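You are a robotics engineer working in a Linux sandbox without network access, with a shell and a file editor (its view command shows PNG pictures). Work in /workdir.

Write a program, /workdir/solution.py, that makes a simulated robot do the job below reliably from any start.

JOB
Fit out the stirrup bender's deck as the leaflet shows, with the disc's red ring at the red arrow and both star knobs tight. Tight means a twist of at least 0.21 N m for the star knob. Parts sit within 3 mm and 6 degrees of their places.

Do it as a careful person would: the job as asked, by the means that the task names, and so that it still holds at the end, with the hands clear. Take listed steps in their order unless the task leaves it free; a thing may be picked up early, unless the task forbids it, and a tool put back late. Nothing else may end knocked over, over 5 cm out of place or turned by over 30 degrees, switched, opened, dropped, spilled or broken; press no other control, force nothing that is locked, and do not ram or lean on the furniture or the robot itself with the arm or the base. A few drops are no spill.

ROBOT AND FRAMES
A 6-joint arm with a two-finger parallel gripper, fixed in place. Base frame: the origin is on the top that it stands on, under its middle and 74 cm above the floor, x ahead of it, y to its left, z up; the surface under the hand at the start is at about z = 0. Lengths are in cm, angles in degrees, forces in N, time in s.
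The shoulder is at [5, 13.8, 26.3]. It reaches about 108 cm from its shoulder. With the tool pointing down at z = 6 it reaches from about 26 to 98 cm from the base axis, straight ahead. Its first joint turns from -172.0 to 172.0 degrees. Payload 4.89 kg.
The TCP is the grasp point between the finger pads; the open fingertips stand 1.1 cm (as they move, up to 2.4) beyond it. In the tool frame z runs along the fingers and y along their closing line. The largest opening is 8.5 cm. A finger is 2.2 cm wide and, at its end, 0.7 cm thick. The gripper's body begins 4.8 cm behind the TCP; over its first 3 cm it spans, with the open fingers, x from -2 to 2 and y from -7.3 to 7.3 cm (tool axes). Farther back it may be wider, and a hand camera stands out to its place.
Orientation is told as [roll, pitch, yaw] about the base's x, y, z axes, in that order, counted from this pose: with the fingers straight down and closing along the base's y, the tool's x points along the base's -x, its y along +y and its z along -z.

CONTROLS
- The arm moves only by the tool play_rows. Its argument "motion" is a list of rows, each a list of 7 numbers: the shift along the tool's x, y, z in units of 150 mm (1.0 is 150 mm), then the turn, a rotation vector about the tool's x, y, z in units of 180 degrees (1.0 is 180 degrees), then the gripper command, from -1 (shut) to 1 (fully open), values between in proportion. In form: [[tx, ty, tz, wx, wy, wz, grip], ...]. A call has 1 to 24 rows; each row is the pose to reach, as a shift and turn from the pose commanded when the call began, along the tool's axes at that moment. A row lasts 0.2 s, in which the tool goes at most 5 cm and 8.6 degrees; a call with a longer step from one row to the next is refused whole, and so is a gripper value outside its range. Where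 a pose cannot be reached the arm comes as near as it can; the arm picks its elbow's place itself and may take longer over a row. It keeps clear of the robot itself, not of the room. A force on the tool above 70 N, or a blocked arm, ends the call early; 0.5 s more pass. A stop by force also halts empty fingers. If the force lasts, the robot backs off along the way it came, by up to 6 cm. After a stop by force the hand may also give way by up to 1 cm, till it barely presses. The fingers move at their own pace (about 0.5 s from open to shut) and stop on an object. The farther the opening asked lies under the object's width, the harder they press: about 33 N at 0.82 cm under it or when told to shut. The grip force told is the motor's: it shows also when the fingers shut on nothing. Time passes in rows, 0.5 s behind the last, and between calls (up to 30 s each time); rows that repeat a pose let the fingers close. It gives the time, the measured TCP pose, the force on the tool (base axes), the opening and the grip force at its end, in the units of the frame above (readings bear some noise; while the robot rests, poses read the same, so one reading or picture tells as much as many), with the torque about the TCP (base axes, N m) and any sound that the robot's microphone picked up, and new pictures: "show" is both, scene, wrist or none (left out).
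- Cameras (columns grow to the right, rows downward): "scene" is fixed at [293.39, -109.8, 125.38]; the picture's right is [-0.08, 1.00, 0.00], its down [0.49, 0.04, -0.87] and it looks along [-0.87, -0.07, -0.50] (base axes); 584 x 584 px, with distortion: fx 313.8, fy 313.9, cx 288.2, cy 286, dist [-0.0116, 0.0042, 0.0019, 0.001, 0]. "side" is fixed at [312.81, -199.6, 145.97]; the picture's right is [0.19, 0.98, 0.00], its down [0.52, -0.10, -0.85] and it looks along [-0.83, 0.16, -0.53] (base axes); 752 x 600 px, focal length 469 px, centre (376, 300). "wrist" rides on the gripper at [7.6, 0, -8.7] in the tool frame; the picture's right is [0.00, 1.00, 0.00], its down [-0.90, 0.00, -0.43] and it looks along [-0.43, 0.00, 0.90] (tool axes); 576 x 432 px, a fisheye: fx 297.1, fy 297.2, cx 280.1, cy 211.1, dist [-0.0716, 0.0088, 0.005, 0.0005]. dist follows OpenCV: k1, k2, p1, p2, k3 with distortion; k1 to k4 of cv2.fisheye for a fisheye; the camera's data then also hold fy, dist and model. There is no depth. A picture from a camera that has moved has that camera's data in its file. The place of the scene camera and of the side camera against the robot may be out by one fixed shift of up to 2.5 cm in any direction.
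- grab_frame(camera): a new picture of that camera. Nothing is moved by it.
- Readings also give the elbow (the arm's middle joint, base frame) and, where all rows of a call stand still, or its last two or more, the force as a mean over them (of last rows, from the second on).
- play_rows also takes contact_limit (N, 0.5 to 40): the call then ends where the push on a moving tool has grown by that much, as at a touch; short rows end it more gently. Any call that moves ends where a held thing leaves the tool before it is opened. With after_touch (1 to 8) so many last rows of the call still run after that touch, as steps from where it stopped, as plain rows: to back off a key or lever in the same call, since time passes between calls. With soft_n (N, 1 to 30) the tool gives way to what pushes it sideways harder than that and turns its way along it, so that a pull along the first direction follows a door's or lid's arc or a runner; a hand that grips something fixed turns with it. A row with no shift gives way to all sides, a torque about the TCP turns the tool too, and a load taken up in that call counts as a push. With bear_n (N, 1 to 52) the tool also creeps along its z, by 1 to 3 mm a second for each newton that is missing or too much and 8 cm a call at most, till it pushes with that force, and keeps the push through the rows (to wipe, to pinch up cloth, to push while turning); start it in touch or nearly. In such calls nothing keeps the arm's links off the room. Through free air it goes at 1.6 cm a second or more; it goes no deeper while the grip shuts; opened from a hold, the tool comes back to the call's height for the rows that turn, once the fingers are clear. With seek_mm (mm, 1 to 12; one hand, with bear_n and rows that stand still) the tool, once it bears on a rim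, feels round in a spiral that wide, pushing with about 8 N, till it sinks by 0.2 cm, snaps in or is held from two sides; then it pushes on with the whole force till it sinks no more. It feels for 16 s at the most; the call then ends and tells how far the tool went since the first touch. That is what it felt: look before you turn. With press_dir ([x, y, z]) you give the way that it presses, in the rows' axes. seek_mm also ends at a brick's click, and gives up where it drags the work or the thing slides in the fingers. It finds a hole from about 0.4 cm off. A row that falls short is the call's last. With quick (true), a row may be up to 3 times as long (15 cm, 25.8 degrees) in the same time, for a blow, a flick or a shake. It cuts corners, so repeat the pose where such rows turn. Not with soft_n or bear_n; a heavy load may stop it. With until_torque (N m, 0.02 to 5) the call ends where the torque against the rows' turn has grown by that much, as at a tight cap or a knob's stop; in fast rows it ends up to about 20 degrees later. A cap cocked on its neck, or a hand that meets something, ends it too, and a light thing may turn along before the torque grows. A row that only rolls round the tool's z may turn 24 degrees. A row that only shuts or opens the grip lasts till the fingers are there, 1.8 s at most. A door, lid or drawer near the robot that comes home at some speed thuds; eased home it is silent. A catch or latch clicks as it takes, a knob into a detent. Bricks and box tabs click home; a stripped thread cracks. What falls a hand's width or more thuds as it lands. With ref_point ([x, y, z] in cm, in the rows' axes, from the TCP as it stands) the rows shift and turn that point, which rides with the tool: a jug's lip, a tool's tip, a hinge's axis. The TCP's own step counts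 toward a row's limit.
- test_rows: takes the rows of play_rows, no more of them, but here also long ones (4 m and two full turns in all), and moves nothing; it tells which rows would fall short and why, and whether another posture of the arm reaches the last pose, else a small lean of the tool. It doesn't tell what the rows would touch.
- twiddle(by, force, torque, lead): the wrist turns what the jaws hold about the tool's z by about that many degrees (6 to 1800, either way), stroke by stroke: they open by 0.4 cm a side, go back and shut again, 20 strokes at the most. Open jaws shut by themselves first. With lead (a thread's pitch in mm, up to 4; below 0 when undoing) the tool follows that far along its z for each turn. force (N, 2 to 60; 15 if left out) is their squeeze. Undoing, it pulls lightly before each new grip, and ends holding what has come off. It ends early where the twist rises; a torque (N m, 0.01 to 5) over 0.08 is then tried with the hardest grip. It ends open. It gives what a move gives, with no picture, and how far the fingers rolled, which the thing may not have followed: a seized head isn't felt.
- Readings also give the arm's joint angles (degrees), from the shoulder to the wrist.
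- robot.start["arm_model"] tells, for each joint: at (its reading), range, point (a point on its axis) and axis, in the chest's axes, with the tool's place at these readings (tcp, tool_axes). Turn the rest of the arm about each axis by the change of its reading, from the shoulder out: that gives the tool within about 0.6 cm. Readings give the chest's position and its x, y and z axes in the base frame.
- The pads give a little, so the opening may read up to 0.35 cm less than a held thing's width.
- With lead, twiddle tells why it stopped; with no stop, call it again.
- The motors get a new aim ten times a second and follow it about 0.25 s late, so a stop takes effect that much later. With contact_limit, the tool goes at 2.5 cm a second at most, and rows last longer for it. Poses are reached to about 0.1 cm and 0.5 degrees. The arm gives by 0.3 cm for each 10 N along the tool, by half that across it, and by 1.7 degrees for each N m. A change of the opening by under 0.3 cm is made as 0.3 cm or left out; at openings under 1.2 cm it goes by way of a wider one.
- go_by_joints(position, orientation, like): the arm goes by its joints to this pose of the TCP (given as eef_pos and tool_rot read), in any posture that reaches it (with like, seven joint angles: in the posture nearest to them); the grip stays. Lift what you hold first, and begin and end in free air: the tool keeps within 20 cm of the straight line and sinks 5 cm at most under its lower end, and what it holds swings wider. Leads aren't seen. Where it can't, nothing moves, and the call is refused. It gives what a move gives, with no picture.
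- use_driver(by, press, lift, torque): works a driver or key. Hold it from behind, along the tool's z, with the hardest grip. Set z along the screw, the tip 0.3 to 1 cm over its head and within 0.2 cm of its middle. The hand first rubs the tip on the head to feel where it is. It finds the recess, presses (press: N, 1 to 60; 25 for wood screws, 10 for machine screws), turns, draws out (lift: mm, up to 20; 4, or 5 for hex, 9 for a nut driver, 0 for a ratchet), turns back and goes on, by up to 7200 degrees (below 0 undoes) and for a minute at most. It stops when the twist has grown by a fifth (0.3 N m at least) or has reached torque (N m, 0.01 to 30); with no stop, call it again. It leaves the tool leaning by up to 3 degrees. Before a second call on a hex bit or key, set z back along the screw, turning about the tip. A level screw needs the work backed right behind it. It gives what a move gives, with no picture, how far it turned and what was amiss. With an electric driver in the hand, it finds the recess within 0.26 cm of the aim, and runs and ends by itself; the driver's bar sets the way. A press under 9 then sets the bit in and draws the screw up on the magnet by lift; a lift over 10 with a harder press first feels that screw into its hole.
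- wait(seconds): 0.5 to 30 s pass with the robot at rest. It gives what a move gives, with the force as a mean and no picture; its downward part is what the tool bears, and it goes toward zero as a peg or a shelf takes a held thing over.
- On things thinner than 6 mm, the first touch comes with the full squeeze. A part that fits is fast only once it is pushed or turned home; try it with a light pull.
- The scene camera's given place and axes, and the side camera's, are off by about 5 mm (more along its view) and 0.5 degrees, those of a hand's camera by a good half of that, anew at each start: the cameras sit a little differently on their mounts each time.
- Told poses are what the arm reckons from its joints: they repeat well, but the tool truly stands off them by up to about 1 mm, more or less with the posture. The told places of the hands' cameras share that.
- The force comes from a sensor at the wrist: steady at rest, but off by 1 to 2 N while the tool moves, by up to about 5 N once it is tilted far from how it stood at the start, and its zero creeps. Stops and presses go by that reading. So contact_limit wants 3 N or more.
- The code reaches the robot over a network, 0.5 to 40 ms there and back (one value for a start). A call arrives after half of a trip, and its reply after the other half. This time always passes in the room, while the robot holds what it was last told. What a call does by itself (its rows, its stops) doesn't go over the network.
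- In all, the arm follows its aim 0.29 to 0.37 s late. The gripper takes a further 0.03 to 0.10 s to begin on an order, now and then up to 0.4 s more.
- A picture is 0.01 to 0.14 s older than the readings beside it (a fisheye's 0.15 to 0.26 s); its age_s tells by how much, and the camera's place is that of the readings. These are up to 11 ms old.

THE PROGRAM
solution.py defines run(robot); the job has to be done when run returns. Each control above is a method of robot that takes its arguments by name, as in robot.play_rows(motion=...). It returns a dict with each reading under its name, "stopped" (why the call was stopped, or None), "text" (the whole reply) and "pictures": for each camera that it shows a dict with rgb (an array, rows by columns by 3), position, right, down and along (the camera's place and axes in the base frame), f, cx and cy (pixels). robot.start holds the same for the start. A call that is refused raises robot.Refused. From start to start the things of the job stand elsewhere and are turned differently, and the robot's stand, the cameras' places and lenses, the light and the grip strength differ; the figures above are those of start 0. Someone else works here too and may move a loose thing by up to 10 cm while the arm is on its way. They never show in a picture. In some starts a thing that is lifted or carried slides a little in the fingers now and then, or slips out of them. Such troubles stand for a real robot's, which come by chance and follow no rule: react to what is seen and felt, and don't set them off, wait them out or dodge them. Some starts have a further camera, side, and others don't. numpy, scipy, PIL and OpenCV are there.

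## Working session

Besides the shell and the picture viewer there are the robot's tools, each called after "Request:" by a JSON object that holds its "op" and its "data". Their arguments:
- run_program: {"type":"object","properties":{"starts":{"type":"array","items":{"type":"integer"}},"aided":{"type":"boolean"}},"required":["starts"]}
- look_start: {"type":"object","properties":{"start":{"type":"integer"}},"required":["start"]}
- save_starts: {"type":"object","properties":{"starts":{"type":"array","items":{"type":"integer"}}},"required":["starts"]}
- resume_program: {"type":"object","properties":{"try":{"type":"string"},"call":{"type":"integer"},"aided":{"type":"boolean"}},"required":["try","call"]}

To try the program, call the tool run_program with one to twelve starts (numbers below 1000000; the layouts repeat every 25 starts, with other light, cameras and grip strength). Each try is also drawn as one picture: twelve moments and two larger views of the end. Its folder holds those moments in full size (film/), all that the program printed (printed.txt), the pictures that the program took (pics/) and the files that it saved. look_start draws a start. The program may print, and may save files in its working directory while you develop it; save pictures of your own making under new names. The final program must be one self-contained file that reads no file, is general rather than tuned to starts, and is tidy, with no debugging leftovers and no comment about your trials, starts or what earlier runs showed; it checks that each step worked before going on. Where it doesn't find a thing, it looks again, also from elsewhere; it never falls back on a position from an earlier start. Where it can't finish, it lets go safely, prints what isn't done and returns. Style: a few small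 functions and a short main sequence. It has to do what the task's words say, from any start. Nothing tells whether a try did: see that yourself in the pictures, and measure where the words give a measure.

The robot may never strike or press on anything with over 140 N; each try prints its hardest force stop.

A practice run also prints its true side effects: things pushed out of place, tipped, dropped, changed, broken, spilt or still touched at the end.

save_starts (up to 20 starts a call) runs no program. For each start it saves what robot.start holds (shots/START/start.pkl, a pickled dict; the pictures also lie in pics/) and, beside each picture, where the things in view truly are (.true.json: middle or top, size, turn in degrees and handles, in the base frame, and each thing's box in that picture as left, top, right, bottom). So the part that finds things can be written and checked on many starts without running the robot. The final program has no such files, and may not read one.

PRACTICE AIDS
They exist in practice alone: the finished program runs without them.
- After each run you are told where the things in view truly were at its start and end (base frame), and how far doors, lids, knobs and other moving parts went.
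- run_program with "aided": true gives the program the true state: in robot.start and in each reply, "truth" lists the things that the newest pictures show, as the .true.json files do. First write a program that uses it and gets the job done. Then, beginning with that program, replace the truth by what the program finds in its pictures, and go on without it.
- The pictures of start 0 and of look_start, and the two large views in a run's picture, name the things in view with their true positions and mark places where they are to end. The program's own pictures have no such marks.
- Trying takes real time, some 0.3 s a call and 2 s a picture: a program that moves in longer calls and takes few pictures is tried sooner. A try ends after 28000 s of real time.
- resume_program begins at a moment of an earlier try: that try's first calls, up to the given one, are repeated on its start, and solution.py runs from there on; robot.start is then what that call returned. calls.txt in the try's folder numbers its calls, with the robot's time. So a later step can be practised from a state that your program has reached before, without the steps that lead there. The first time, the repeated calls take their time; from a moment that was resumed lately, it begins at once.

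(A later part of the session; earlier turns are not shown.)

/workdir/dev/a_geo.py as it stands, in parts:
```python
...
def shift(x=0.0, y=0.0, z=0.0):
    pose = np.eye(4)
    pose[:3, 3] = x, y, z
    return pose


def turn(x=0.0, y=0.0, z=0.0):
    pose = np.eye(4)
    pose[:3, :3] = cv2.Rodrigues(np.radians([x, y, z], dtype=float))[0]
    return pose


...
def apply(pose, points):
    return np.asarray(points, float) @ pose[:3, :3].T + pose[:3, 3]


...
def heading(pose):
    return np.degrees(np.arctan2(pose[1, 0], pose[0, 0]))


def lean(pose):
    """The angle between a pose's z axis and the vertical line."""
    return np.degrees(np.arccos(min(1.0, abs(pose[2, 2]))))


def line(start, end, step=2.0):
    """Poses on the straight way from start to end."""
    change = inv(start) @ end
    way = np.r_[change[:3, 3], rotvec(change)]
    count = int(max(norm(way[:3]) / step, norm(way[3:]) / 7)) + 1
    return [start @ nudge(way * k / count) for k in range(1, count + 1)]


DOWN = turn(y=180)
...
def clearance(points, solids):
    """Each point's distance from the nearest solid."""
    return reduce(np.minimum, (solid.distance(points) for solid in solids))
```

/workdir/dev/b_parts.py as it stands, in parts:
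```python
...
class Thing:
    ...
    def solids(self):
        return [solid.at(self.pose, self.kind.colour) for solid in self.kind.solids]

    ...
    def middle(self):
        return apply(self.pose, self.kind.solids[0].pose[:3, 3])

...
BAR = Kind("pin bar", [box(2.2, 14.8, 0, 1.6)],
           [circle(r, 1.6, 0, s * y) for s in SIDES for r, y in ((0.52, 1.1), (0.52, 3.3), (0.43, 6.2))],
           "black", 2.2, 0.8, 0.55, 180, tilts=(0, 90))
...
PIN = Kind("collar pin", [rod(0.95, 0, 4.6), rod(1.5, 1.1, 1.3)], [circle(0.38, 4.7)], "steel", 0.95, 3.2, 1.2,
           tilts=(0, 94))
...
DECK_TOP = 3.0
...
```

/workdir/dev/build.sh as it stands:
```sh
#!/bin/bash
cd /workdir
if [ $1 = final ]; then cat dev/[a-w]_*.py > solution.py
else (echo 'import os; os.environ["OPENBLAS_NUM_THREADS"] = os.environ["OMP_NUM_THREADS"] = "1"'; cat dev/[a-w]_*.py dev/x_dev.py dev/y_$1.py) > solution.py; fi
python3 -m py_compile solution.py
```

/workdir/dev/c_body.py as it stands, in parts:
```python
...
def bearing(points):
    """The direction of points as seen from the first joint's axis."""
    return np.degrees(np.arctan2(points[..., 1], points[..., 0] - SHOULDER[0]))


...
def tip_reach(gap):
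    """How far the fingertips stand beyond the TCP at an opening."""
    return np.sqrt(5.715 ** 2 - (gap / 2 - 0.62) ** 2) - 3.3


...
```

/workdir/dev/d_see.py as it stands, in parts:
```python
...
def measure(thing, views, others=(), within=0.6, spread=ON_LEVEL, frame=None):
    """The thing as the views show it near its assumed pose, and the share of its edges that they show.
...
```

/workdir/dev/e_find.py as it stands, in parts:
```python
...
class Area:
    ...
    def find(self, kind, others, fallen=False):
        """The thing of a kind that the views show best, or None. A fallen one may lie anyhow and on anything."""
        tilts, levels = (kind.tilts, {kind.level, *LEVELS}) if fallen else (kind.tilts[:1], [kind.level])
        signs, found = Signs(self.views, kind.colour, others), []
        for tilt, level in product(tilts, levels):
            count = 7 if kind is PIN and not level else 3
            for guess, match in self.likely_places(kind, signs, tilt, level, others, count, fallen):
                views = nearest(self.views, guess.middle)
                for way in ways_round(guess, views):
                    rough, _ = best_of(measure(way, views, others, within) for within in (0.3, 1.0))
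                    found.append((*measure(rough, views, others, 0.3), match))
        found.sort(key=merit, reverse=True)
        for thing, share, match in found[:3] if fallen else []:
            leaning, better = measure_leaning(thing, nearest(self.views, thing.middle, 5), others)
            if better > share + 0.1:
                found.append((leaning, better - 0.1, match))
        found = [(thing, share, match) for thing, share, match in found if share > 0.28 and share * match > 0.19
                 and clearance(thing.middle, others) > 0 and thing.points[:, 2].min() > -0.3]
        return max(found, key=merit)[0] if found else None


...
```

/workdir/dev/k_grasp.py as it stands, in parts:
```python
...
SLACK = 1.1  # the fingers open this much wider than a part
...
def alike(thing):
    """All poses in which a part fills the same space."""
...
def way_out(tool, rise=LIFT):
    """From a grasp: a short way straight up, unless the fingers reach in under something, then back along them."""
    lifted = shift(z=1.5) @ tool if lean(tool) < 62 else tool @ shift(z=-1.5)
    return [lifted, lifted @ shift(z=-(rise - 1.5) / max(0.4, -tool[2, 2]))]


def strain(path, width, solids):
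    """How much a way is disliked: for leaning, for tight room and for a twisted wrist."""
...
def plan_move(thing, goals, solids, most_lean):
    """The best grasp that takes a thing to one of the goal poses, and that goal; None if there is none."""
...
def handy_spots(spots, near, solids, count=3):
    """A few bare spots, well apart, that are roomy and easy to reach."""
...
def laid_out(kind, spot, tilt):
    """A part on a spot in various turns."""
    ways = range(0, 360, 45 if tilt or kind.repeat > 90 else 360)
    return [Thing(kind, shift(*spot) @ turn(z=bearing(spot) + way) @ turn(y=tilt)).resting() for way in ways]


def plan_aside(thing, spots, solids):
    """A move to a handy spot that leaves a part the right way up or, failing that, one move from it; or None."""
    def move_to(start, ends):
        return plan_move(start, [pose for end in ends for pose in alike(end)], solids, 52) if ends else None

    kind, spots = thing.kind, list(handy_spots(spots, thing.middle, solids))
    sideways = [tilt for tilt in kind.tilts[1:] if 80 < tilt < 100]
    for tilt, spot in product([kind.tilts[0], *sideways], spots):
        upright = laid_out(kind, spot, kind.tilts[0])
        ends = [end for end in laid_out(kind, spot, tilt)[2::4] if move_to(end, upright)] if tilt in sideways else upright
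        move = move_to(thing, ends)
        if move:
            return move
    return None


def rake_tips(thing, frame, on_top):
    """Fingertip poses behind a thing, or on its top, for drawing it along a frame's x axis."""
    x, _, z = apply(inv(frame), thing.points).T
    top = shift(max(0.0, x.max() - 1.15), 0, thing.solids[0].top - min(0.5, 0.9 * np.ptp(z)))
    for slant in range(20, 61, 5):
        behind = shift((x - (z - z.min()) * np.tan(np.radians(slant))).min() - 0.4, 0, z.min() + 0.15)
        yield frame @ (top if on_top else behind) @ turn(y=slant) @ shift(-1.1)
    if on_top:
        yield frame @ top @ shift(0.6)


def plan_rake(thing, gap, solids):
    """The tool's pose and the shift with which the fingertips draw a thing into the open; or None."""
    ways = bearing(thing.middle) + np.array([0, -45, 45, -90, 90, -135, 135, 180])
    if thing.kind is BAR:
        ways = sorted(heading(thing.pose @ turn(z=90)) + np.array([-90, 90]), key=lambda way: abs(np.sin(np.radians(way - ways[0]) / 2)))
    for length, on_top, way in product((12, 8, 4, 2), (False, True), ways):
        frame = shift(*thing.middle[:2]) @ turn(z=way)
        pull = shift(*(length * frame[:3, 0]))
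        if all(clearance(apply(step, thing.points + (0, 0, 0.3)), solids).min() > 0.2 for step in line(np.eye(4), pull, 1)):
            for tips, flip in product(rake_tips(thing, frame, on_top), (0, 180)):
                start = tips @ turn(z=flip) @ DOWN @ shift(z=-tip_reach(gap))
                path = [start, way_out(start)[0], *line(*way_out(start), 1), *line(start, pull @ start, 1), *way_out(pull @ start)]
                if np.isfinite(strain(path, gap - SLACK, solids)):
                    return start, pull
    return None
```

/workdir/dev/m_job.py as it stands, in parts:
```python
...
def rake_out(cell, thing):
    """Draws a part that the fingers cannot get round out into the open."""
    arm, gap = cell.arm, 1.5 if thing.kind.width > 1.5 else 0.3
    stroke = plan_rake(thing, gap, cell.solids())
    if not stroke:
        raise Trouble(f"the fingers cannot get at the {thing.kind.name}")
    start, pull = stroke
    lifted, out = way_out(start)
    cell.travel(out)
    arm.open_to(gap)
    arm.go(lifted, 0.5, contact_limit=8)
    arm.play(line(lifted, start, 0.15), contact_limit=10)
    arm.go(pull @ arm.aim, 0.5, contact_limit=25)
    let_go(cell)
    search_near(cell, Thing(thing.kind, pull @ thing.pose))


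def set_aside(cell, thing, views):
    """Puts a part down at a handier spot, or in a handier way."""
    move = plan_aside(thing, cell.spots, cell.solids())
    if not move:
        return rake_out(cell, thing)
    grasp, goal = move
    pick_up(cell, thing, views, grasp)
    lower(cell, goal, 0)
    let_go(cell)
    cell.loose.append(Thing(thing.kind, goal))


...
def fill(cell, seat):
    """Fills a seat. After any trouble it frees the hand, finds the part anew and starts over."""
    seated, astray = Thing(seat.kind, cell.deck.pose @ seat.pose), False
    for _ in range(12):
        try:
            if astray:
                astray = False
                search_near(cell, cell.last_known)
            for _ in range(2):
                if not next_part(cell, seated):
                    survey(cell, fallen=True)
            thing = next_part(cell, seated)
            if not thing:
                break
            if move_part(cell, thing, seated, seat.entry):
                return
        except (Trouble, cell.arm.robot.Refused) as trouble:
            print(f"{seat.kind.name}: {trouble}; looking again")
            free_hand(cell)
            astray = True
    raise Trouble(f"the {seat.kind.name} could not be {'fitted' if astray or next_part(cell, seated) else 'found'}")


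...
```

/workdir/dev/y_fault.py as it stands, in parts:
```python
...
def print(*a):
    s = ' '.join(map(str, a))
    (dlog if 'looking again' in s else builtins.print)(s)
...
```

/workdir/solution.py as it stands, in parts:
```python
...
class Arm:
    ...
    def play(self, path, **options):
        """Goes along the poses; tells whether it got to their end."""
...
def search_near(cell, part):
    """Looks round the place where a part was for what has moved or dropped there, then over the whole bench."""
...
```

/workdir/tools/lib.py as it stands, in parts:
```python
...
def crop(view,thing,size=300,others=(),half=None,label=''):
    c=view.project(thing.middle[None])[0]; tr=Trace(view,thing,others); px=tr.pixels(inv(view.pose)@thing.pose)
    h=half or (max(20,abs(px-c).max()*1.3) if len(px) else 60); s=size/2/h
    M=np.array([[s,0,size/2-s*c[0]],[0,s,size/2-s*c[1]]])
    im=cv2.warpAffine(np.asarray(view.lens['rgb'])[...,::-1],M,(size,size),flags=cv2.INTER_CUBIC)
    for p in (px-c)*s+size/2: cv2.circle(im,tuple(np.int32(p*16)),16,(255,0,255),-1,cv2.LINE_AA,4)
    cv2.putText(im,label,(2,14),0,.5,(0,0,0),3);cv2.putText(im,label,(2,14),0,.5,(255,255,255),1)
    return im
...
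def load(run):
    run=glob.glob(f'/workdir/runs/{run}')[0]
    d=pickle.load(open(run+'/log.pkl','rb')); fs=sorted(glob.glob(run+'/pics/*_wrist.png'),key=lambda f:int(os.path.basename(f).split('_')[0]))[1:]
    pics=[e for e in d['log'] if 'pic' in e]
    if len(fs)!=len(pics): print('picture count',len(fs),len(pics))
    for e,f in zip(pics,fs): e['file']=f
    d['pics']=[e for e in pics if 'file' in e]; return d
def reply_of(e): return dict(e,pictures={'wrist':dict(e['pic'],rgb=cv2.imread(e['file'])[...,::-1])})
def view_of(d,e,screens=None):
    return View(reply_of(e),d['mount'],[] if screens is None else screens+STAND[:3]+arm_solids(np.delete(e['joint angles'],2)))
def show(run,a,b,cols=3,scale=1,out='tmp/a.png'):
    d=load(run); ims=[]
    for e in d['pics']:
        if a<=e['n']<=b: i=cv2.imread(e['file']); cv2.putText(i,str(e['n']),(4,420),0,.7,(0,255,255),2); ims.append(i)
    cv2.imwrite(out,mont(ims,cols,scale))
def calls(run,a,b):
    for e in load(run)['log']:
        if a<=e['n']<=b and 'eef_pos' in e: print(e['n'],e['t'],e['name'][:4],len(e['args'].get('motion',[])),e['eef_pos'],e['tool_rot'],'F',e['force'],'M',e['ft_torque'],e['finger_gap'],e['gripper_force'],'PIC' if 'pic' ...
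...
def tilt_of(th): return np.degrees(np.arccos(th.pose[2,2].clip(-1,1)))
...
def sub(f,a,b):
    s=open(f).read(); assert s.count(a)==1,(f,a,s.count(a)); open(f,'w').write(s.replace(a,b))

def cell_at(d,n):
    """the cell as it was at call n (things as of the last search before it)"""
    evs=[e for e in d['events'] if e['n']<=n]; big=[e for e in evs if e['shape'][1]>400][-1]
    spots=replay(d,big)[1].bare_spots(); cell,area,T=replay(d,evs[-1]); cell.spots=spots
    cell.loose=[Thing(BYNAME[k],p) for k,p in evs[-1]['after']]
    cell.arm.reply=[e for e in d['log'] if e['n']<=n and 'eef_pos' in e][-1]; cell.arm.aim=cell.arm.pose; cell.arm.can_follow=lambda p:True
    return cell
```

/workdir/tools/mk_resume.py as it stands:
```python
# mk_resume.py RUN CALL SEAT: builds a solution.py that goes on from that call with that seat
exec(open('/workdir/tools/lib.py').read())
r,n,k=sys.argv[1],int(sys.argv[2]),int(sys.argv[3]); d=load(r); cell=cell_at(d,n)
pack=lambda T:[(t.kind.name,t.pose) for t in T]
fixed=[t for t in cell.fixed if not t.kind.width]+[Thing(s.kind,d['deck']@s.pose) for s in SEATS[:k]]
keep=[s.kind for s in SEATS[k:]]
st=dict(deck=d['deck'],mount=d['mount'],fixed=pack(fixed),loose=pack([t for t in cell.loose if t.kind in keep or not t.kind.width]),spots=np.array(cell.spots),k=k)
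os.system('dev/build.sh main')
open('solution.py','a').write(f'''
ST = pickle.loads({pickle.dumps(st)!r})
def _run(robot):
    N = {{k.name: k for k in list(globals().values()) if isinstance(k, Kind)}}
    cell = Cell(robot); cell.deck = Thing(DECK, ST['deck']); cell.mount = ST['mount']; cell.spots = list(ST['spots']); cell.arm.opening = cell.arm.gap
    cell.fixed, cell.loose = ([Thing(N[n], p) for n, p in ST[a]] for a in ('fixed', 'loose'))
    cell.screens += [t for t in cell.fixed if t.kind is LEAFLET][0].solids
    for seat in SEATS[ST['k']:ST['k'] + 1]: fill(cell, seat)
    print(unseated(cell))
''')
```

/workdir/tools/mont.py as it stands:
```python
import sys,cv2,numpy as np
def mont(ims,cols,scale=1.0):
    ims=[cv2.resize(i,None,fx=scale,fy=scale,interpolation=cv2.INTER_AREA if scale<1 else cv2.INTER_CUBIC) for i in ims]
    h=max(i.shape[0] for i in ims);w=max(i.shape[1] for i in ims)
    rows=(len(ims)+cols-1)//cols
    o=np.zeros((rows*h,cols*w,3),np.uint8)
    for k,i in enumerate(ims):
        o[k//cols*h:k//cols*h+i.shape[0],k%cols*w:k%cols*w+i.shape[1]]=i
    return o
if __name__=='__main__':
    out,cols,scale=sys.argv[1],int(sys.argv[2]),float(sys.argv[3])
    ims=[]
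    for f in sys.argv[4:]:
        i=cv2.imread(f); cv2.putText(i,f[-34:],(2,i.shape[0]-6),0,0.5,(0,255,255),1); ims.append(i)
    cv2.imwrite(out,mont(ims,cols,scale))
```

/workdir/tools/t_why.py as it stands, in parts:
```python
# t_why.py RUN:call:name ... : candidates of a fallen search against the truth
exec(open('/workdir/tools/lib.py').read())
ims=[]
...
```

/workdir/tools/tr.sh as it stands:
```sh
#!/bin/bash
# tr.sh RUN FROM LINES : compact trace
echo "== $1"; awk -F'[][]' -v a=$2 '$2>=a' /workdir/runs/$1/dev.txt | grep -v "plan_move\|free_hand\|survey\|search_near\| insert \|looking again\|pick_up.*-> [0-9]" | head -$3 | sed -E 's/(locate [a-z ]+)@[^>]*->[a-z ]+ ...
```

```bash
cd /workdir && cat > tmp/ed.py <<'E'
exec(open('/workdir/tools/lib.py').read())
sub('dev/e_find.py','count = 7 if kind is PIN and not level else 3','count = 7 if level == DECK_TOP or kind is PIN and not level else 3')
sub('dev/e_find.py','''        found = [(thing, share, match) for thing, share, match in found if share > 0.28 and share * match > 0.19
''','''        found = [(thing, share, match) for thing, share, match in found if share > np.clip(0.19 / match, 0.28, 0.5)
''')
sub('dev/k_grasp.py','''def plan_aside(thing, spots, solids):
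    """A move to a handy spot that leaves a part the right way up or, failing that, one move from it; or None."""
    def move_to(start, ends):
        return plan_move(start, [pose for end in ends for pose in alike(end)], solids, 52) if ends else None

    kind, spots = thing.kind, list(handy_spots(spots, thing.middle, solids))
    sideways = [tilt for tilt in kind.tilts[1:] if 80 < tilt < 100]
    for tilt, spot in product([kind.tilts[0], *sideways], spots):
        upright = laid_out(kind, spot, kind.tilts[0])
        ends = [end for end in laid_out(kind, spot, tilt)[2::4] if move_to(end, upright)] if tilt in sideways else upright
        move = move_to(thing, ends)
        if move:
            return move
    return None
''','''def plan_aside(thing, spots, solids):
    """A move to a handy spot; or None.

    At best it leaves the part the right way up, else one move from that, else at least in the open.
    """
    def move_to(start, ends):
        return plan_move(start, [pose for end in ends for pose in alike(end)], solids, 52) if ends else None

    def upright(spot):
        return laid_out(kind, spot, kind.tilts[0])

    def halfway(spot):
        ends = [end for tilt in kind.tilts[1:] if 80 < tilt < 100 for end in laid_out(kind, spot, tilt)[2::4]]
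        return [end for end in ends if move_to(end, upright(spot))]

    def anyhow(spot):
        return [end for tilt in kind.tilts[1:] for end in laid_out(kind, spot, tilt)] if hemmed_in else []

    kind, hemmed_in = thing.kind, clearance(thing.points, solids).min() < 4
    for ends, spot in product((upright, halfway, anyhow), handy_spots(spots, thing.middle, solids)):
        move = move_to(thing, ends(spot))
        if move:
            return move
    return None
''')
s=open('dev/k_grasp.py').read(); a=s.index('def plan_rake')
s=s[:a]+'''def plan_rake(thing, gap, solids):
    """The tool's pose and the shift with which the fingertips draw a thing into the open; or None.

    A bar is drawn broadside; if it stands on edge then by its top, which tips it over.
    """
    outward = bearing(thing.middle)
    ways = outward + np.array([0, -45, 45, -90, 90, -135, 135, 180])
    if thing.kind is BAR:
        broadside = heading(thing.pose @ turn(z=90)) + np.array([-90, 90])
        ways = sorted(broadside, key=lambda way: -np.cos(np.radians(way - outward)))
    on_edge = thing.kind is BAR and lean(thing.pose) > 45
    for length, on_top, way in product((12, 8, 4, 2), (on_edge, not on_edge), ways):
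        frame = shift(*thing.middle[:2]) @ turn(z=way)
        pull = shift(*(length * frame[:3, 0]))
        swept = np.vstack([apply(step, thing.points + (0, 0, 0.3)) for step in line(np.eye(4), pull, 1)])
        if clearance(swept, solids).min() <= 0.2:
            continue
        for tips, flip in product(rake_tips(thing, frame, on_top), (0, 180)):
            start = tips @ turn(z=flip) @ DOWN @ shift(z=-tip_reach(gap))
            lifted, out = way_out(start)
            path = [start, lifted, *line(lifted, out, 1), *line(start, pull @ start, 1), *way_out(pull @ start)]
            if np.isfinite(strain(path, gap - SLACK, solids)):
                return start, pull
    return None


'''
open('dev/k_grasp.py','w').write(s)
E
python3 tmp/ed.py; tools/tr.sh 024_start44 1 400 | grep -B4 -A4 "plan_aside.*None" | head -14;  tools/tr.sh 024_start38 1 400 | grep -B4 -A4 "plan_aside.*None" | head -14; cat tools/par.sh
```

```text
[132] check_hold -> @[-48.49 17.24 8.85]t0 true-est [-0.01 -0.07 -0.03] tilt 0
[135] INJECT @[-16.77 9.01 9.67]t7 7
[157] find  True -> @[-16.08 8.73 1.1 ]t90 true-est [-0.12 0.04 0.01] tilt 90
[160] locate @[-16.12 8.48 1.1 ]t90 true-est [-0.07 0.29 0.01] tilt 90
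[160] plan_aside @[-16.12 8.48 1.1 ]t90 -> None
[160] plan_rake @[-16.12 8.48 1.1 ]t90 1.50 ->
[185] find  True -> @[-17.51 9.05 1.11]t90 true-est [-0.09 0.02 0. ] tilt 90
[185] rake_out @[-16.12 8.48 1.1 ]t90 ->
[188] locate @[-17.46 9.41 1.11]t90 true-est [-0.14 -0.35 0. ] tilt 90
[188] plan_aside @[-17.46 9.41 1.11]t90 -> None
[188] plan_rake @[-17.46 9.41 1.11]t90 1.50 -> None
[188] rake_out @[-17.46 9.41 1.11]t90 RAISED the fingers cannot get at the 
[205] find  True -> @[-17.51 9.02 1.11]t90 true-est [-0.09 0.04 0. ] tilt 90
[208] locate @[-17.45 9.36 1.11]t90 true-est [-0.14 -0.3 0. ] tilt 90
[266] INJECT @[-3.39 7.06 11.65]t9 10
[286] find  True -> @[-1.46 14.47 2.6 ]t98 true-est [-0.05 -0.01 0.1 ] tilt 82
[286] find  True -> @[ 3.77 21.83 0.68]t94 true-est [-0.05 0.07 0.02] tilt 94
[289] locate @[-1.6 14.25 2.6 ]t98 true-est [0.21 0.04 0.1 ] tilt 82
[289] plan_aside @[-1.6 14.25 2.6 ]t98 -> None
[289] plan_rake @[-1.6 14.25 2.6 ]t98 1.50 -> None
[289] rake_out @[-1.6 14.25 2.6 ]t98 RAISED the fingers cannot get at the 
[304] find  True -> @[-1.44 14.48 2.6 ]t98 true-est [-0.07 -0.01 0.1 ] tilt 82
[307] locate @[-1.97 13.72 2.6 ]t98 true-est [0.84 0.16 0.1 ] tilt 82
[307] plan_aside @[-1.97 13.72 2.6 ]t98 -> None
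[307] plan_rake @[-1.97 13.72 2.6 ]t98 1.50 -> None
[307] rake_out @[-1.97 13.72 2.6 ]t98 RAISED the fingers cannot get at the 
[322] find  True -> @[-1.44 14.49 2.58]t98 true-est [-0.08 -0.01 0.12] tilt 82
[325] locate @[-1.84 13.87 2.58]t98 true-est [0.65 0.15 0.12] tilt 82
#!/bin/bash
# run a test script on all logged runs, on both cores
cd /workdir; export OMP_NUM_THREADS=1 OPENBLAS_NUM_THREADS=1
S=$1; shift; R=(${@:-009_start0 010_start1 010_start2 010_start3 010_start4 010_start5 010_start6 010_start7 010_start8 010_start9 010_start10 010_start11 010_start12 008_start17})
H=$(( (${#R[@]}+1)/2 ))
python3 $S ${R[@]:0:$H} > tmp/o1.txt 2>&1 &
python3 $S ${R[@]:$H} > tmp/o2.txt 2>&1
wait; cat tmp/o1.txt tmp/o2.txt
```

```bash
cd /workdir && cat > tools/t_aside.py <<'E'
# t_aside.py RUN:call:name : plan_aside / plan_rake for the part found last
exec(open('/workdir/tools/lib.py').read())
for a in sys.argv[1:]:
    r,n,name=a.split(':'); d=load(r); cell=cell_at(d,int(n)); D=inv(d['deck'])
    th=[t for t in cell.loose if name in t.kind.name][-1]; cell.loose.remove(th); t0=time.time()
    m=plan_aside(th,cell.spots,cell.solids())
    print(a,apply(D,th.middle).round(1),th.middle.round(1),f't{tilt_of(th):.0f} clear {clearance(th.points,cell.solids()).min():.1f}','->',m and (f'l{lean(m[0].pick):.0f} w{m[0].width} c{m[0].cost:.0f} goal t{tilt_of(Thing(th.kind,m[1])):.0f}',apply(D,m[1][:3,3]).round(0),clearance(Thing(th.kind,m[1]).points,cell.solids()).min()),f'{time.time()-t0:.0f}s')
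    if m: th=Thing(th.kind,m[1]); m=plan_aside(th,cell.spots,cell.solids()); print('  then',m and f't{tilt_of(Thing(th.kind,m[1])):.0f}')
    if not m: k=plan_rake(th,1.5,cell.solids()); print('  rake',k and (lean(k[0]),k[0][:3,3],k[1][:3,3]))
E
python3 tools/t_aside.py 024_start44:157:bar 024_start38:286:bar 024_start45:308:knob
```

```text
024_start44:157:bar [-16.1   8.7   1.1] [28.  36.2  1.1] t90 clear 0.7 -> ('l0 w1.6 c40 goal t90', array([ 20., -29.,   1.]), np.float64(6.9930133976460604)) 1s
  then None
  rake (np.float64(19.999999999999993), array([64.13, -0.55,  4.34]), array([ -0.32, -12.  ,   0.  ]))
024_start38:286:bar [-1.5 14.5  2.6] [59.8 -0.4  2.6] t98 clear 0.0 -> ('l14 w1.6 c40 goal t90', array([ 12., -25.,   1.]), np.float64(10.768568693821987)) 1s
  then None
  rake (np.float64(19.999999999999993), array([ 42.14, -37.15,   4.34]), array([-8.76, -8.2 ,  0.  ]))
024_start45:308:knob [-4.4  4.1  3.6] [29.5 31.6  3.6] t180 clear -0.0 -> None 55s
  rake (np.float64(25.000000000000004), array([29.74, 31.96,  6.45]), array([7.16, 9.63, 0.  ]))
```

```bash
cd /workdir && python3 tools/mk_resume.py 024_start44 157 2 && grep -c . runs/024_start44/calls.txt && sed -n 155,159p runs/024_start44/calls.txt | cut -c1-100
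```

```text
370
155 234.4 s test_rows
156 236.1 s play_rows
157 236.9 s play_rows
158 245.7 s test_rows
159 248.1 s play_rows
```

Request:
{"op": "resume_program", "data": {"try": "024_start44", "call": 157, "aided": true}}

```text
start 44: the program ran to its end; ended at 772 s after 333 calls; force stops 0; side effects: none; picture: runs/025_start44/film.png
truly, at the start (base frame, cm): thrust washer middle [23.9, 42.0, 1.4], turned -23.0 degrees; bending disc middle [19.5, 17.4, 2.5], turned 79.0 degrees; centre sleeve middle [29.9, 18.1, 1.3], turned 96.0 degrees; small pin bar middle [-4.4, 44.6, 0.8], turned -128.0 degrees; collar pin middle [49.1, 40.8, 2.4], turned 21.0 degrees; pin roller middle [53.8, 7.9, 1.3], turned 107.0 degrees; feed roller middle [60.1, 38.7, 1.8], turned 112.0 degrees; small pin bar middle [10.5, 32.8, 0.8], turned -121.0 degrees; collar pin middle [35.0, 48.1, 2.4], turned -87.0 degrees; pin roller middle [41.8, 13.3, 1.3], turned 108.0 degrees; feed roller middle [58.2, 43.3, 1.8], turned 112.0 degrees; washer rest middle [23.9, 42.0, 0.6], turned -23.0 degrees; bending deck leaflet middle [47.0, 61.0, 13.3], turned 0.0 degrees
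truly, at the end (base frame, cm): bending disc middle [44.1, 27.5, 5.9], turned 1.0 degrees; angle stop peg middle [80.9, 19.2, 2.2], turned -130.0 degrees; small pin bar middle [69.1, 3.4, 1.1], turned 85.0 degrees; feed roller middle [60.1, 38.7, 1.8], turned 112.0 degrees; small pin bar middle [10.5, 32.8, 0.8], turned -121.0 degrees; feed roller middle [58.2, 43.3, 1.8], turned 112.0 degrees; star knob middle [71.1, 13.4, 1.1], turned -114.0 degrees; star knob middle [73.4, 19.6, 1.1], turned -180.0 degrees
Traceback (most recent call last):
  File "solution.py", line 1510, in run
    try: _run(robot)
         ~~~~^^^^^^^
  File "solution.py", line 1524, in _run
    for seat in SEATS[ST['k']:ST['k'] + 1]: fill(cell, seat)
                                            ~~~~^^^^^^^^^^^^
  File "solution.py", line 1474, in g
    try: r = f(*a, **k)
             ~^^^^^^^^^
  File "solution.py", line 1400, in fill
    raise Trouble(f"the {seat.kind.name} could not be {'fitted' if astray or next_part(cell, seated) else 'found'}")
<run_path>.Trouble: the pin bar could not be fitted

333s 333 calls
VERDICT [('pin bar', 26.71), ('pin bar', 29.8), ('star knob', 39.75), ('star knob', 26.25), ('feed roller', 31.81), ('feed roller', 11.63), ('stop peg', 39.63), ('centre sleeve', 99.0), ('collar pin', 99.0), ('collar pin', 99.0), ('pin roller', 19.51), ('pin roller', 24.2)] 0.1
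```

```bash
cd /workdir && tools/tr.sh 025_start44 0 30; python3 -c "
exec(open('/workdir/tools/lib.py').read())
calls('025_start44',28,42)" | cut -c1-200
```

```text
== 025_start44
[3] locate @[-16.07 8.78 1.1 ]t90 true-est [-0.13 -0.01 0.01] tilt 90
[3] plan_aside @[-16.07 8.78 1.1 ]t90 -> grasp(l0 w1.6 c40)
[15] check_hold -> @[-16.05 8.68 9.1 ]t90 true-est [-0.05 -0.01 0.01] tilt 90
[18] check_hold -> @[ 19.83 -28.28 8.09]t90 true-est [-0.04 0.03 -0.01] tilt 90
[21] lower -> @[ 19.94 -28.26 1.08]t90
[28] locate @[ 20.42 -28.32 1.09]t90 true-est [-0.53 0.07 -0. ] tilt 90
[28] plan_aside @[ 20.42 -28.32 1.09]t90 -> None
[28] plan_rake @[ 20.42 -28.32 1.09]t90 1.50 ->
[53] find  True -> @[ 19.96 -28.29 1.07]t90 true-est [-0.06 0.05 0.01] tilt 90
[53] rake_out @[ 20.42 -28.32 1.09]t90 ->
[56] locate @[ 19.67 -28.27 1.07]t90 true-est [0.22 0.03 0.01] tilt 90
[56] plan_aside @[ 19.67 -28.27 1.07]t90 -> None
[56] plan_rake @[ 19.67 -28.27 1.07]t90 1.50 ->
[81] find  True -> @[ 25.1 -24.05 1.08]t90 true-est [-0.01 0.11 0.01] tilt 90
[81] rake_out @[ 19.67 -28.27 1.07]t90 ->
[84] locate @[ 24.57 -23.97 1.08]t90 true-est [0.52 0.02 0.01] tilt 90
[84] plan_aside @[ 24.57 -23.97 1.08]t90 -> None
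[84] plan_rake @[ 24.57 -23.97 1.08]t90 1.50 ->
[109] find  True -> @[ 25.09 -24.04 1.07]t90 true-est [0. 0.1 0.02] tilt 90
[109] rake_out @[ 24.57 -23.97 1.08]t90 ->
[112] locate @[ 25.29 -24.05 1.07]t90 true-est [-0.2 0.1 0.02] tilt 90
[112] plan_aside @[ 25.29 -24.05 1.07]t90 -> None
[112] plan_rake @[ 25.29 -24.05 1.07]t90 1.50 ->
[137] find  True -> @[ 25.11 -24.05 1.08]t90 true-est [-0.01 0.11 0. ] tilt 90
[137] rake_out @[ 25.29 -24.05 1.07]t90 ->
[140] locate @[ 25.37 -24.03 1.08]t90 true-est [-0.28 0.09 0. ] tilt 90
[140] plan_aside @[ 25.37 -24.03 1.08]t90 -> None
[140] plan_rake @[ 25.37 -24.03 1.08]t90 1.50 ->
[165] find  True -> @[ 25.1 -24.05 1.08]t90 true-est [-0. 0.1 0. ] tilt 90
[165] rake_out @[ 25.37 -24.03 1.08]t90 ->
28 278.2 play 1 [71.74, -0.88, 11.44] [0.3, -0.1, -1.0] F [-0.5, -1.0, -0.7] M [0.14, -0.04, 0.02] 8.5 0.0 PIC 
30 282.6 play 15 [64.61, 1.23, 12.33] [0.0, 19.8, 88.5] F [0.4, -0.4, -0.2] M [0.03, 0.09, 0.01] 8.5 0.1  
31 284.0 play 2 [64.62, 1.23, 12.32] [0.0, 19.8, 88.1] F [1.0, -0.6, -0.1] M [0.07, 0.16, -0.04] 1.47 0.1  
32 287.5 play 14 [64.55, -1.09, 5.85] [0.0, 19.8, 88.1] F [0.7, 0.0, 0.0] M [0.01, 0.14, 0.0] 1.47 0.0  
33 290.1 play 10 [64.55, -1.08, 4.92] [0.0, 19.8, 88.1] F [1.1, 0.2, 0.2] M [-0.03, 0.14, -0.02] 1.47 0.1  ['stopped in row 10: the force on the tool changed by as much as was asked; the commanded po'
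34 294.8 play 20 [64.78, 8.48, 4.9] [0.0, 19.8, 88.1] F [0.4, -0.3, -0.4] M [0.01, 0.09, 0.0] 1.47 0.0  
35 296.5 play 5 [64.89, 10.92, 4.85] [0.0, 19.8, 88.1] F [0.5, -0.5, -0.7] M [0.02, 0.1, -0.02] 1.47 0.0  
36 297.5 play 2 [64.89, 10.9, 6.35] [0.0, 19.7, 88.1] F [0.4, -0.9, -0.8] M [0.08, 0.1, -0.01] 1.47 0.1  
37 299.6 play 7 [64.9, 12.95, 12.05] [0.0, 19.8, 88.1] F [0.6, 0.0, -0.4] M [-0.01, 0.11, -0.04] 1.47 0.0  
38 301.1 play 2 [64.9, 12.94, 12.04] [0.1, 19.8, 88.1] F [0.6, 0.1, -0.5] M [-0.04, 0.12, -0.03] 8.5 0.0  
40 303.2 play 7 [69.68, 17.06, 17.24] [-0.2, 0.0, 51.0] F [-0.9, -0.6, -0.4] M [0.07, -0.11, -0.01] 8.5 0.0  
41 304.1 play 1 [69.66, 17.06, 17.23] [-0.2, 0.0, 51.0] F [-0.8, -0.5, -0.3] M [0.06, -0.1, -0.02] 8.5 0.1 PIC 
```

```bash
cd /workdir && cat > tmp/t.py <<'E'
exec(open('/workdir/tools/lib.py').read())
d=load('025_start44'); ims=[]
for n in (53,81,109):
    cell=cell_at(d,n); th=cell.loose.pop(); e=[e for e in d['pics'] if e['n']>n][0]; v=cell.view_of(reply_of(e))
    s,sh=measure(th,[v],cell.solids(),.4); s0,sh0=measure(th,[v],cell.solids(),0)
    ims+=[crop(v,s,380,label=f'{sh:.2f} {sh0:.2f}')]
cv2.imwrite('tmp/a.png',mont(ims,3,1))
E
python3 tmp/t.py
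```

```text
Traceback (most recent call last):
  File "/workdir/tmp/t.py", line 4, in <module>
    cell=cell_at(d,n); th=cell.loose.pop(); e=[e for e in d['pics'] if e['n']>n][0]; v=cell.view_of(reply_of(e))
  File "<string>", line 64, in cell_at
IndexError: list index out of range
```

View /workdir/tmp/a.png

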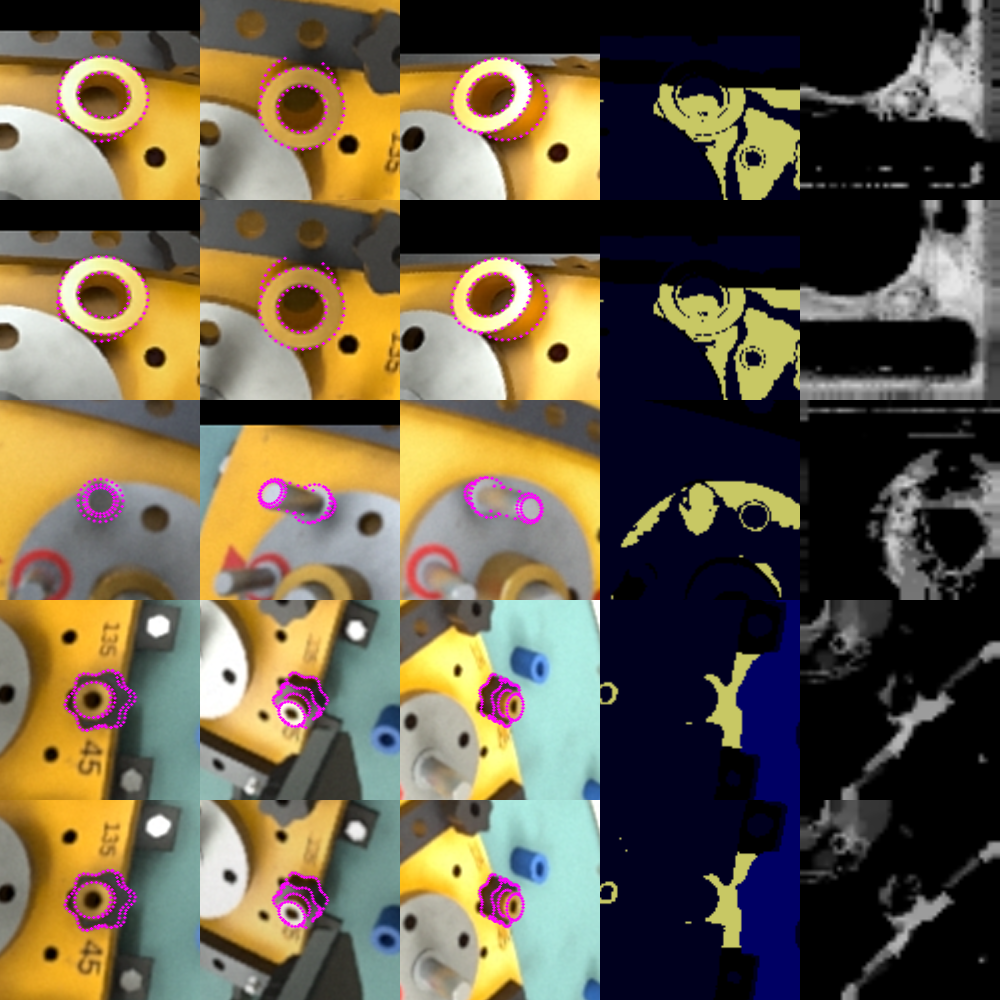

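```bash
cd /workdir && cat > tmp/ed.py <<'E'
exec(open('/workdir/tools/lib.py').read())
sub('dev/m_job.py','''    arm.play(line(lifted, start, 0.15), contact_limit=10)
''','''    if not arm.play(line(lifted, start, 0.15), contact_limit=10):
        arm.play([shift(z=-0.25) @ arm.aim])
''')
E
python3 tmp/ed.py; python3 tools/mk_resume.py 024_start44 157 2; sed -i 's/for _ in range(12):/for _ in range(5):/' solution.py
```

```text
(no output)
```

Request:
{"op": "resume_program", "data": {"try": "024_start44", "call": 157, "aided": true}}

```text
start 44: the program ran to its end; ended at 463 s after 141 calls; force stops 0; side effects: none; picture: runs/026_start44/film.png
truly, at the start (base frame, cm): thrust washer middle [23.9, 42.0, 1.4], turned -23.0 degrees; bending disc middle [19.5, 17.4, 2.5], turned 79.0 degrees; centre sleeve middle [29.9, 18.1, 1.3], turned 96.0 degrees; small pin bar middle [-4.4, 44.6, 0.8], turned -128.0 degrees; collar pin middle [49.1, 40.8, 2.4], turned 21.0 degrees; pin roller middle [53.8, 7.9, 1.3], turned 107.0 degrees; feed roller middle [60.1, 38.7, 1.8], turned 112.0 degrees; small pin bar middle [10.5, 32.8, 0.8], turned -121.0 degrees; collar pin middle [35.0, 48.1, 2.4], turned -87.0 degrees; pin roller middle [41.8, 13.3, 1.3], turned 108.0 degrees; feed roller middle [58.2, 43.3, 1.8], turned 112.0 degrees; washer rest middle [23.9, 42.0, 0.6], turned -23.0 degrees; bending deck leaflet middle [47.0, 61.0, 13.3], turned 0.0 degrees
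truly, at the end (base frame, cm): bending disc middle [44.1, 27.5, 5.9], turned 1.0 degrees; angle stop peg middle [80.9, 19.2, 2.2], turned -130.0 degrees; small pin bar middle [67.2, 5.6, 1.1], turned -137.0 degrees; pin roller middle [53.8, 7.9, 1.3], turned 107.0 degrees; feed roller middle [60.1, 38.7, 1.8], turned 112.0 degrees; small pin bar middle [10.5, 32.8, 0.8], turned -121.0 degrees; feed roller middle [58.2, 43.3, 1.8], turned 112.0 degrees; star knob middle [71.1, 13.4, 1.1], turned -114.0 degrees; star knob middle [73.4, 19.6, 1.1], turned -180.0 degrees; pin holder middle [71.0, 30.5, 0.8], turned 0.0 degrees
Traceback (most recent call last):
  File "solution.py", line 1511, in run
    try: _run(robot)
         ~~~~^^^^^^^
  File "solution.py", line 1525, in _run
    for seat in SEATS[ST['k']:ST['k'] + 1]: fill(cell, seat)
                                            ~~~~^^^^^^^^^^^^
  File "solution.py", line 1475, in g
    try: r = f(*a, **k)
             ~^^^^^^^^^
  File "solution.py", line 1401, in fill
    raise Trouble(f"the {seat.kind.name} could not be {'fitted' if astray or next_part(cell, seated) else 'found'}")
<run_path>.Trouble: the pin bar could not be fitted

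160s 141 calls
VERDICT [('pin bar', 26.71), ('pin bar', 26.92), ('star knob', 39.75), ('star knob', 26.25), ('feed roller', 31.81), ('feed roller', 11.63), ('stop peg', 39.63), ('centre sleeve', 99.0), ('collar pin', 17.72), ('collar pin', 21.16), ('pin roller', 12.07), ('pin roller', 12.97)] 0.1
```

```bash
cd /workdir && tools/tr.sh 026_start44 22 30; python3 -c "
exec(open('/workdir/tools/lib.py').read())
calls('026_start44',32,38)" | cut -c1-200
```

```text
== 026_start44
[28] locate @[ 19.71 -28.22 1.09]t90 true-est [ 0.28 0.08 -0. ] tilt 90
[28] plan_aside @[ 19.71 -28.22 1.09]t90 -> None
[28] plan_rake @[ 19.71 -28.22 1.09]t90 1.50 ->
[54] find  True -> @[ 19.94 -32.71 1.08]t90 true-est [-0.04 0.06 0. ] tilt 90
[54] rake_out @[ 19.71 -28.22 1.09]t90 ->
[57] locate @[ 20.03 -32.7 1.08]t90 true-est [-0.14 0.05 0. ] tilt 90
[57] plan_aside @[ 20.03 -32.7 1.08]t90 -> None
[57] plan_rake @[ 20.03 -32.7 1.08]t90 1.50 ->
[82] find  True -> @[ 26.09 -25.12 1.07]t90 true-est [-0.09 0.08 0.01] tilt 90
[82] rake_out @[ 20.03 -32.7 1.08]t90 ->
[85] locate @[ 26.13 -25.18 1.07]t90 true-est [-0.13 0.14 0.01] tilt 90
[85] plan_aside @[ 26.13 -25.18 1.07]t90 -> None
[85] plan_rake @[ 26.13 -25.18 1.07]t90 1.50 ->
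[112] find  True -> @[ 15.83 -31.19 1.07]t90 true-est [-0.04 0.15 0.02] tilt 90
[112] rake_out @[ 26.13 -25.18 1.07]t90 ->
[115] locate @[ 16.23 -31.52 1.07]t90 true-est [-0.44 0.48 0.02] tilt 90
[115] plan_aside @[ 16.23 -31.52 1.07]t90 -> None
[115] plan_rake @[ 16.23 -31.52 1.07]t90 1.50 ->
[141] find  True -> @[ 23.21 -21.93 1.07]t90 true-est [-0.12 0.09 0.02] tilt 90
[141] rake_out @[ 16.23 -31.52 1.07]t90 ->
[141] fill  RAISED the  could not be fitted
[141] Traceback (most recent call last): File "solution.py", line 1511, in run try: _run(robot) ~~~~^^^^^^^ File "solution.py", li
32 287.6 play 14 [63.84, -0.56, 5.81] [-0.2, 20.2, -91.4] F [-0.5, -1.3, -0.3] M [0.17, -0.06, -0.03] 1.5 0.1  
33 290.3 play 10 [63.87, -0.61, 4.88] [-0.2, 20.2, -91.4] F [-0.3, -1.9, 0.9] M [0.18, -0.05, -0.02] 1.5 0.0  ['stopped in row 10: the force on the tool changed by as much as was asked; the commanded 
34 291.2 play 1 [63.85, -0.61, 4.87] [0.1, 20.2, -91.3] F [0.0, -0.7, 7.7] M [0.2, -0.06, -0.03] 1.5 0.1  
35 295.9 play 20 [63.54, -10.17, 4.65] [-0.2, 20.2, -91.3] F [-0.4, -1.3, -0.1] M [0.15, -0.04, -0.02] 1.5 0.0  
36 297.5 play 5 [63.5, -12.61, 4.63] [-0.2, 20.2, -91.4] F [-0.6, -1.1, -0.6] M [0.16, -0.05, -0.02] 1.5 0.0  
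37 298.6 play 2 [63.53, -12.59, 6.13] [-0.2, 20.1, -91.4] F [-0.6, -1.6, -0.5] M [0.23, -0.07, -0.04] 1.5 0.0  
38 300.7 play 7 [63.45, -14.7, 12.02] [-0.2, 20.1, -91.4] F [-1.1, -1.5, -0.9] M [0.22, -0.13, -0.08] 1.5 0.1  
```

```bash
cd /workdir && cat > tmp/ed.py <<'E'
exec(open('/workdir/tools/lib.py').read())
sub('dev/m_job.py','''    if not arm.play(line(lifted, start, 0.15), contact_limit=10):
        arm.play([shift(z=-0.25) @ arm.aim])
''','''    arm.play(line(lifted, start, 0.15), contact_limit=10)
''')
sub('dev/k_grasp.py','''into the open; or None.

    A bar is drawn broadside; if it stands on edge then by its top, which tips it over.
    """''','''into the open; or None."""''')
sub('dev/k_grasp.py','''    on_edge = thing.kind is BAR and lean(thing.pose) > 45
''','')
sub('dev/k_grasp.py','(on_edge, not on_edge)','(False, True)')
sub('dev/k_grasp.py','''    def halfway(spot):
''','''    def halfway(spot):
        if kind is BAR:
            return laid_out(kind, spot, 40)  # past its balance, so that it settles flat
''')
sub('dev/k_grasp.py','if lean(tool) < 62 else','if lean(tool) < 62 and abs(tool[2, 1]) < 0.6 else')
sub('dev/m_job.py','''    cell.loose.append(Thing(thing.kind, goal))
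''','''    search_near(cell, Thing(thing.kind, goal))
''')
E
python3 tmp/ed.py; python3 tools/t_aside.py 024_start44:157:bar 024_start38:286:bar; python3 tools/mk_resume.py 024_start44 157 2; sed -i 's/for _ in range(12):/for _ in range(4):/' solution.py
```

```text
024_start44:157:bar [-16.1   8.7   1.1] [28.  36.2  1.1] t90 clear 0.7 -> ('l0 w1.6 c100 goal t140', array([ 20., -30.,   2.]), np.float64(7.700415153663196)) 2s
  then t180
024_start38:286:bar [-1.5 14.5  2.6] [59.8 -0.4  2.6] t98 clear 0.0 -> ('l14 w1.6 c100 goal t40', array([ 12., -25.,   1.]), np.float64(5.842371726814012)) 3s
  then t0
```

Request:
{"op": "resume_program", "data": {"try": "024_start44", "call": 157, "aided": true}}

```text
start 44: the program ran to its end; ended at 387 s after 102 calls; force stops 0; side effects: none; picture: runs/027_start44/film.png
truly, at the start (base frame, cm): thrust washer middle [23.9, 42.0, 1.4], turned -23.0 degrees; bending disc middle [19.5, 17.4, 2.5], turned 79.0 degrees; centre sleeve middle [29.9, 18.1, 1.3], turned 96.0 degrees; small pin bar middle [-4.4, 44.6, 0.8], turned -128.0 degrees; collar pin middle [49.1, 40.8, 2.4], turned 21.0 degrees; pin roller middle [53.8, 7.9, 1.3], turned 107.0 degrees; feed roller middle [60.1, 38.7, 1.8], turned 112.0 degrees; small pin bar middle [10.5, 32.8, 0.8], turned -121.0 degrees; collar pin middle [35.0, 48.1, 2.4], turned -87.0 degrees; pin roller middle [41.8, 13.3, 1.3], turned 108.0 degrees; feed roller middle [58.2, 43.3, 1.8], turned 112.0 degrees; washer rest middle [23.9, 42.0, 0.6], turned -23.0 degrees; bending deck leaflet middle [47.0, 61.0, 13.3], turned 0.0 degrees
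truly, at the end (base frame, cm): bending disc middle [44.1, 27.5, 5.9], turned 1.0 degrees; centre sleeve middle [29.9, 18.1, 1.3], turned 96.0 degrees; angle stop peg middle [80.9, 19.2, 2.2], turned -130.0 degrees; small pin bar middle [36.4, 27.4, 3.8], turned 0.0 degrees; collar pin middle [49.1, 40.8, 2.4], turned 21.0 degrees; pin roller middle [53.8, 7.9, 1.3], turned 107.0 degrees; feed roller middle [60.1, 38.7, 1.8], turned 112.0 degrees; small pin bar middle [10.5, 32.8, 0.8], turned -121.0 degrees; collar pin middle [35.0, 48.1, 2.4], turned -87.0 degrees; pin roller middle [41.8, 13.3, 1.3], turned 108.0 degrees; feed roller middle [58.2, 43.3, 1.8], turned 112.0 degrees; star knob middle [71.1, 13.4, 1.1], turned -114.0 degrees; star knob middle [73.4, 19.6, 1.1], turned -180.0 degrees; pin holder middle [71.0, 30.5, 0.8], turned 0.0 degrees; roller rest middle [59.2, 40.9, 1.0], turned 22.0 degrees; washer rest middle [24.0, 42.0, 0.6], turned -23.0 degrees
pin bar: the pin bar is no longer where it was; looking again
[]
132s 102 calls
VERDICT [('pin bar', 15.3), ('star knob', 39.75), ('star knob', 26.25), ('feed roller', 31.81), ('feed roller', 11.63), ('stop peg', 39.63), ('centre sleeve', 17.65), ('collar pin', 17.72), ('collar pin', 21.16), ('pin roller', 12.07), ('pin roller', 12.97)] 0.11
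```

```bash
cd /workdir && tools/tr.sh 027_start44 0 30
```

```text
== 027_start44
[3] locate @[-16.07 8.75 1.1 ]t90 true-est [-0.12 0.02 0.01] tilt 90
[3] plan_aside @[-16.07 8.75 1.1 ]t90 -> grasp(l0 w1.6 c100)
[15] check_hold -> @[-16.12 8.72 9.11]t90 true-est [-0.08 -0.06 0. ] tilt 90
[18] check_hold -> @[ 19.89 -29.57 8.2 ]t140 true-est [-0.09 0.03 -0.02] tilt 140
[21] lower -> @[ 19.94 -29.5 1.35]t140
[40] find  True -> @[ 19.94 -28.65 0.76]t0
[43] locate @[ 19.93 -28.63 0.75]t0
[48] pick_up @[ 19.93 -28.63 0.75]t0 grasp(l0 w2.2 c0) RAISED the  is no longer where it was
[66] find  True -> @[ 25.22 -24.5 0.77]t0 true-est [-0.03 0.06 0.02] tilt 180
[69] locate @[ 25.23 -24.47 0.77]t0 true-est [-0.03 0.03 0.02] tilt 180
[81] check_hold -> @[ 25.26 -24.52 8.77]t0 true-est [-0.06 0.07 0.02] tilt 180
[84] check_hold -> @[-7.55 0.06 9.21]t0 true-est [-0.04 0. -0. ] tilt 180
[88] lower 2.40 -> @[-7.6 0.02 3.8 ]t0
[92] is_seated @[-7.6 0. 3.8]t0 -> True
[92] fill  ->
[102] is_seated bending disc@[0. 0. 3.98]t0 -> True
[102] is_seated @[-7.6 0. 3.8]t0 -> True
```

```bash
cd /workdir; cat > tmp/t.py <<'E'
exec(open('/workdir/tools/lib.py').read())
import re,collections
G=collections.defaultdict(list)
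for r in sorted(glob.glob('runs/016_*')+glob.glob('runs/023_*')+glob.glob('runs/024_*')):
    d=pickle.load(open(r+'/log.pkl','rb')); L={e['n']:e for e in d['log']}
    for l in open(r+'/dev.txt'):
        m=re.match(r'\[(\d+)\] pick_up ([a-z ]+)@.* w([\d.]+) c\d+\) ->',l)
        if m: G[m[2],m[3]].append(L[int(m[1])]['finger_gap'])
for k,v in sorted(G.items()): print(k,len(v),np.percentile(v,[0,5,50,95,100]).round(2))
E
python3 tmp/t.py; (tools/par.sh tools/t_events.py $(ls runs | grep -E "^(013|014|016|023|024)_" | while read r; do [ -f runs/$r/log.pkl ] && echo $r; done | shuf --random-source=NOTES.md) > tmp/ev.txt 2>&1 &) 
```

```text
('bending disc', '1.6') 40 [1.55 1.55 1.56 1.61 1.61]
('centre sleeve', '3.0') 41 [2.61 2.61 2.95 3.   3.  ]
('collar pin', '0.9') 80 [0.95 0.96 0.99 1.01 1.01]
('collar pin', '4.6') 1 [4.68 4.68 4.68 4.68 4.68]
('feed roller', '2.0') 70 [1.92 1.95 1.96 1.97 2.01]
('pin bar', '2.2') 72 [2.18 2.19 2.2  2.21 2.21]
('pin roller', '2.2') 82 [2.11 2.11 2.16 2.21 2.21]
('pin roller', '2.5') 1 [2.6 2.6 2.6 2.6 2.6]
('star knob', '3.2') 74 [3.07 3.07 3.17 3.21 3.21]
('stop peg', '1.4') 43 [1.39 1.39 1.43 1.45 1.45]
('stop peg', '4.2') 3 [4.27 4.27 4.28 4.29 4.29]
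('thrust washer', '4.6') 39 [4.44 4.44 4.52 4.6  4.61]
```

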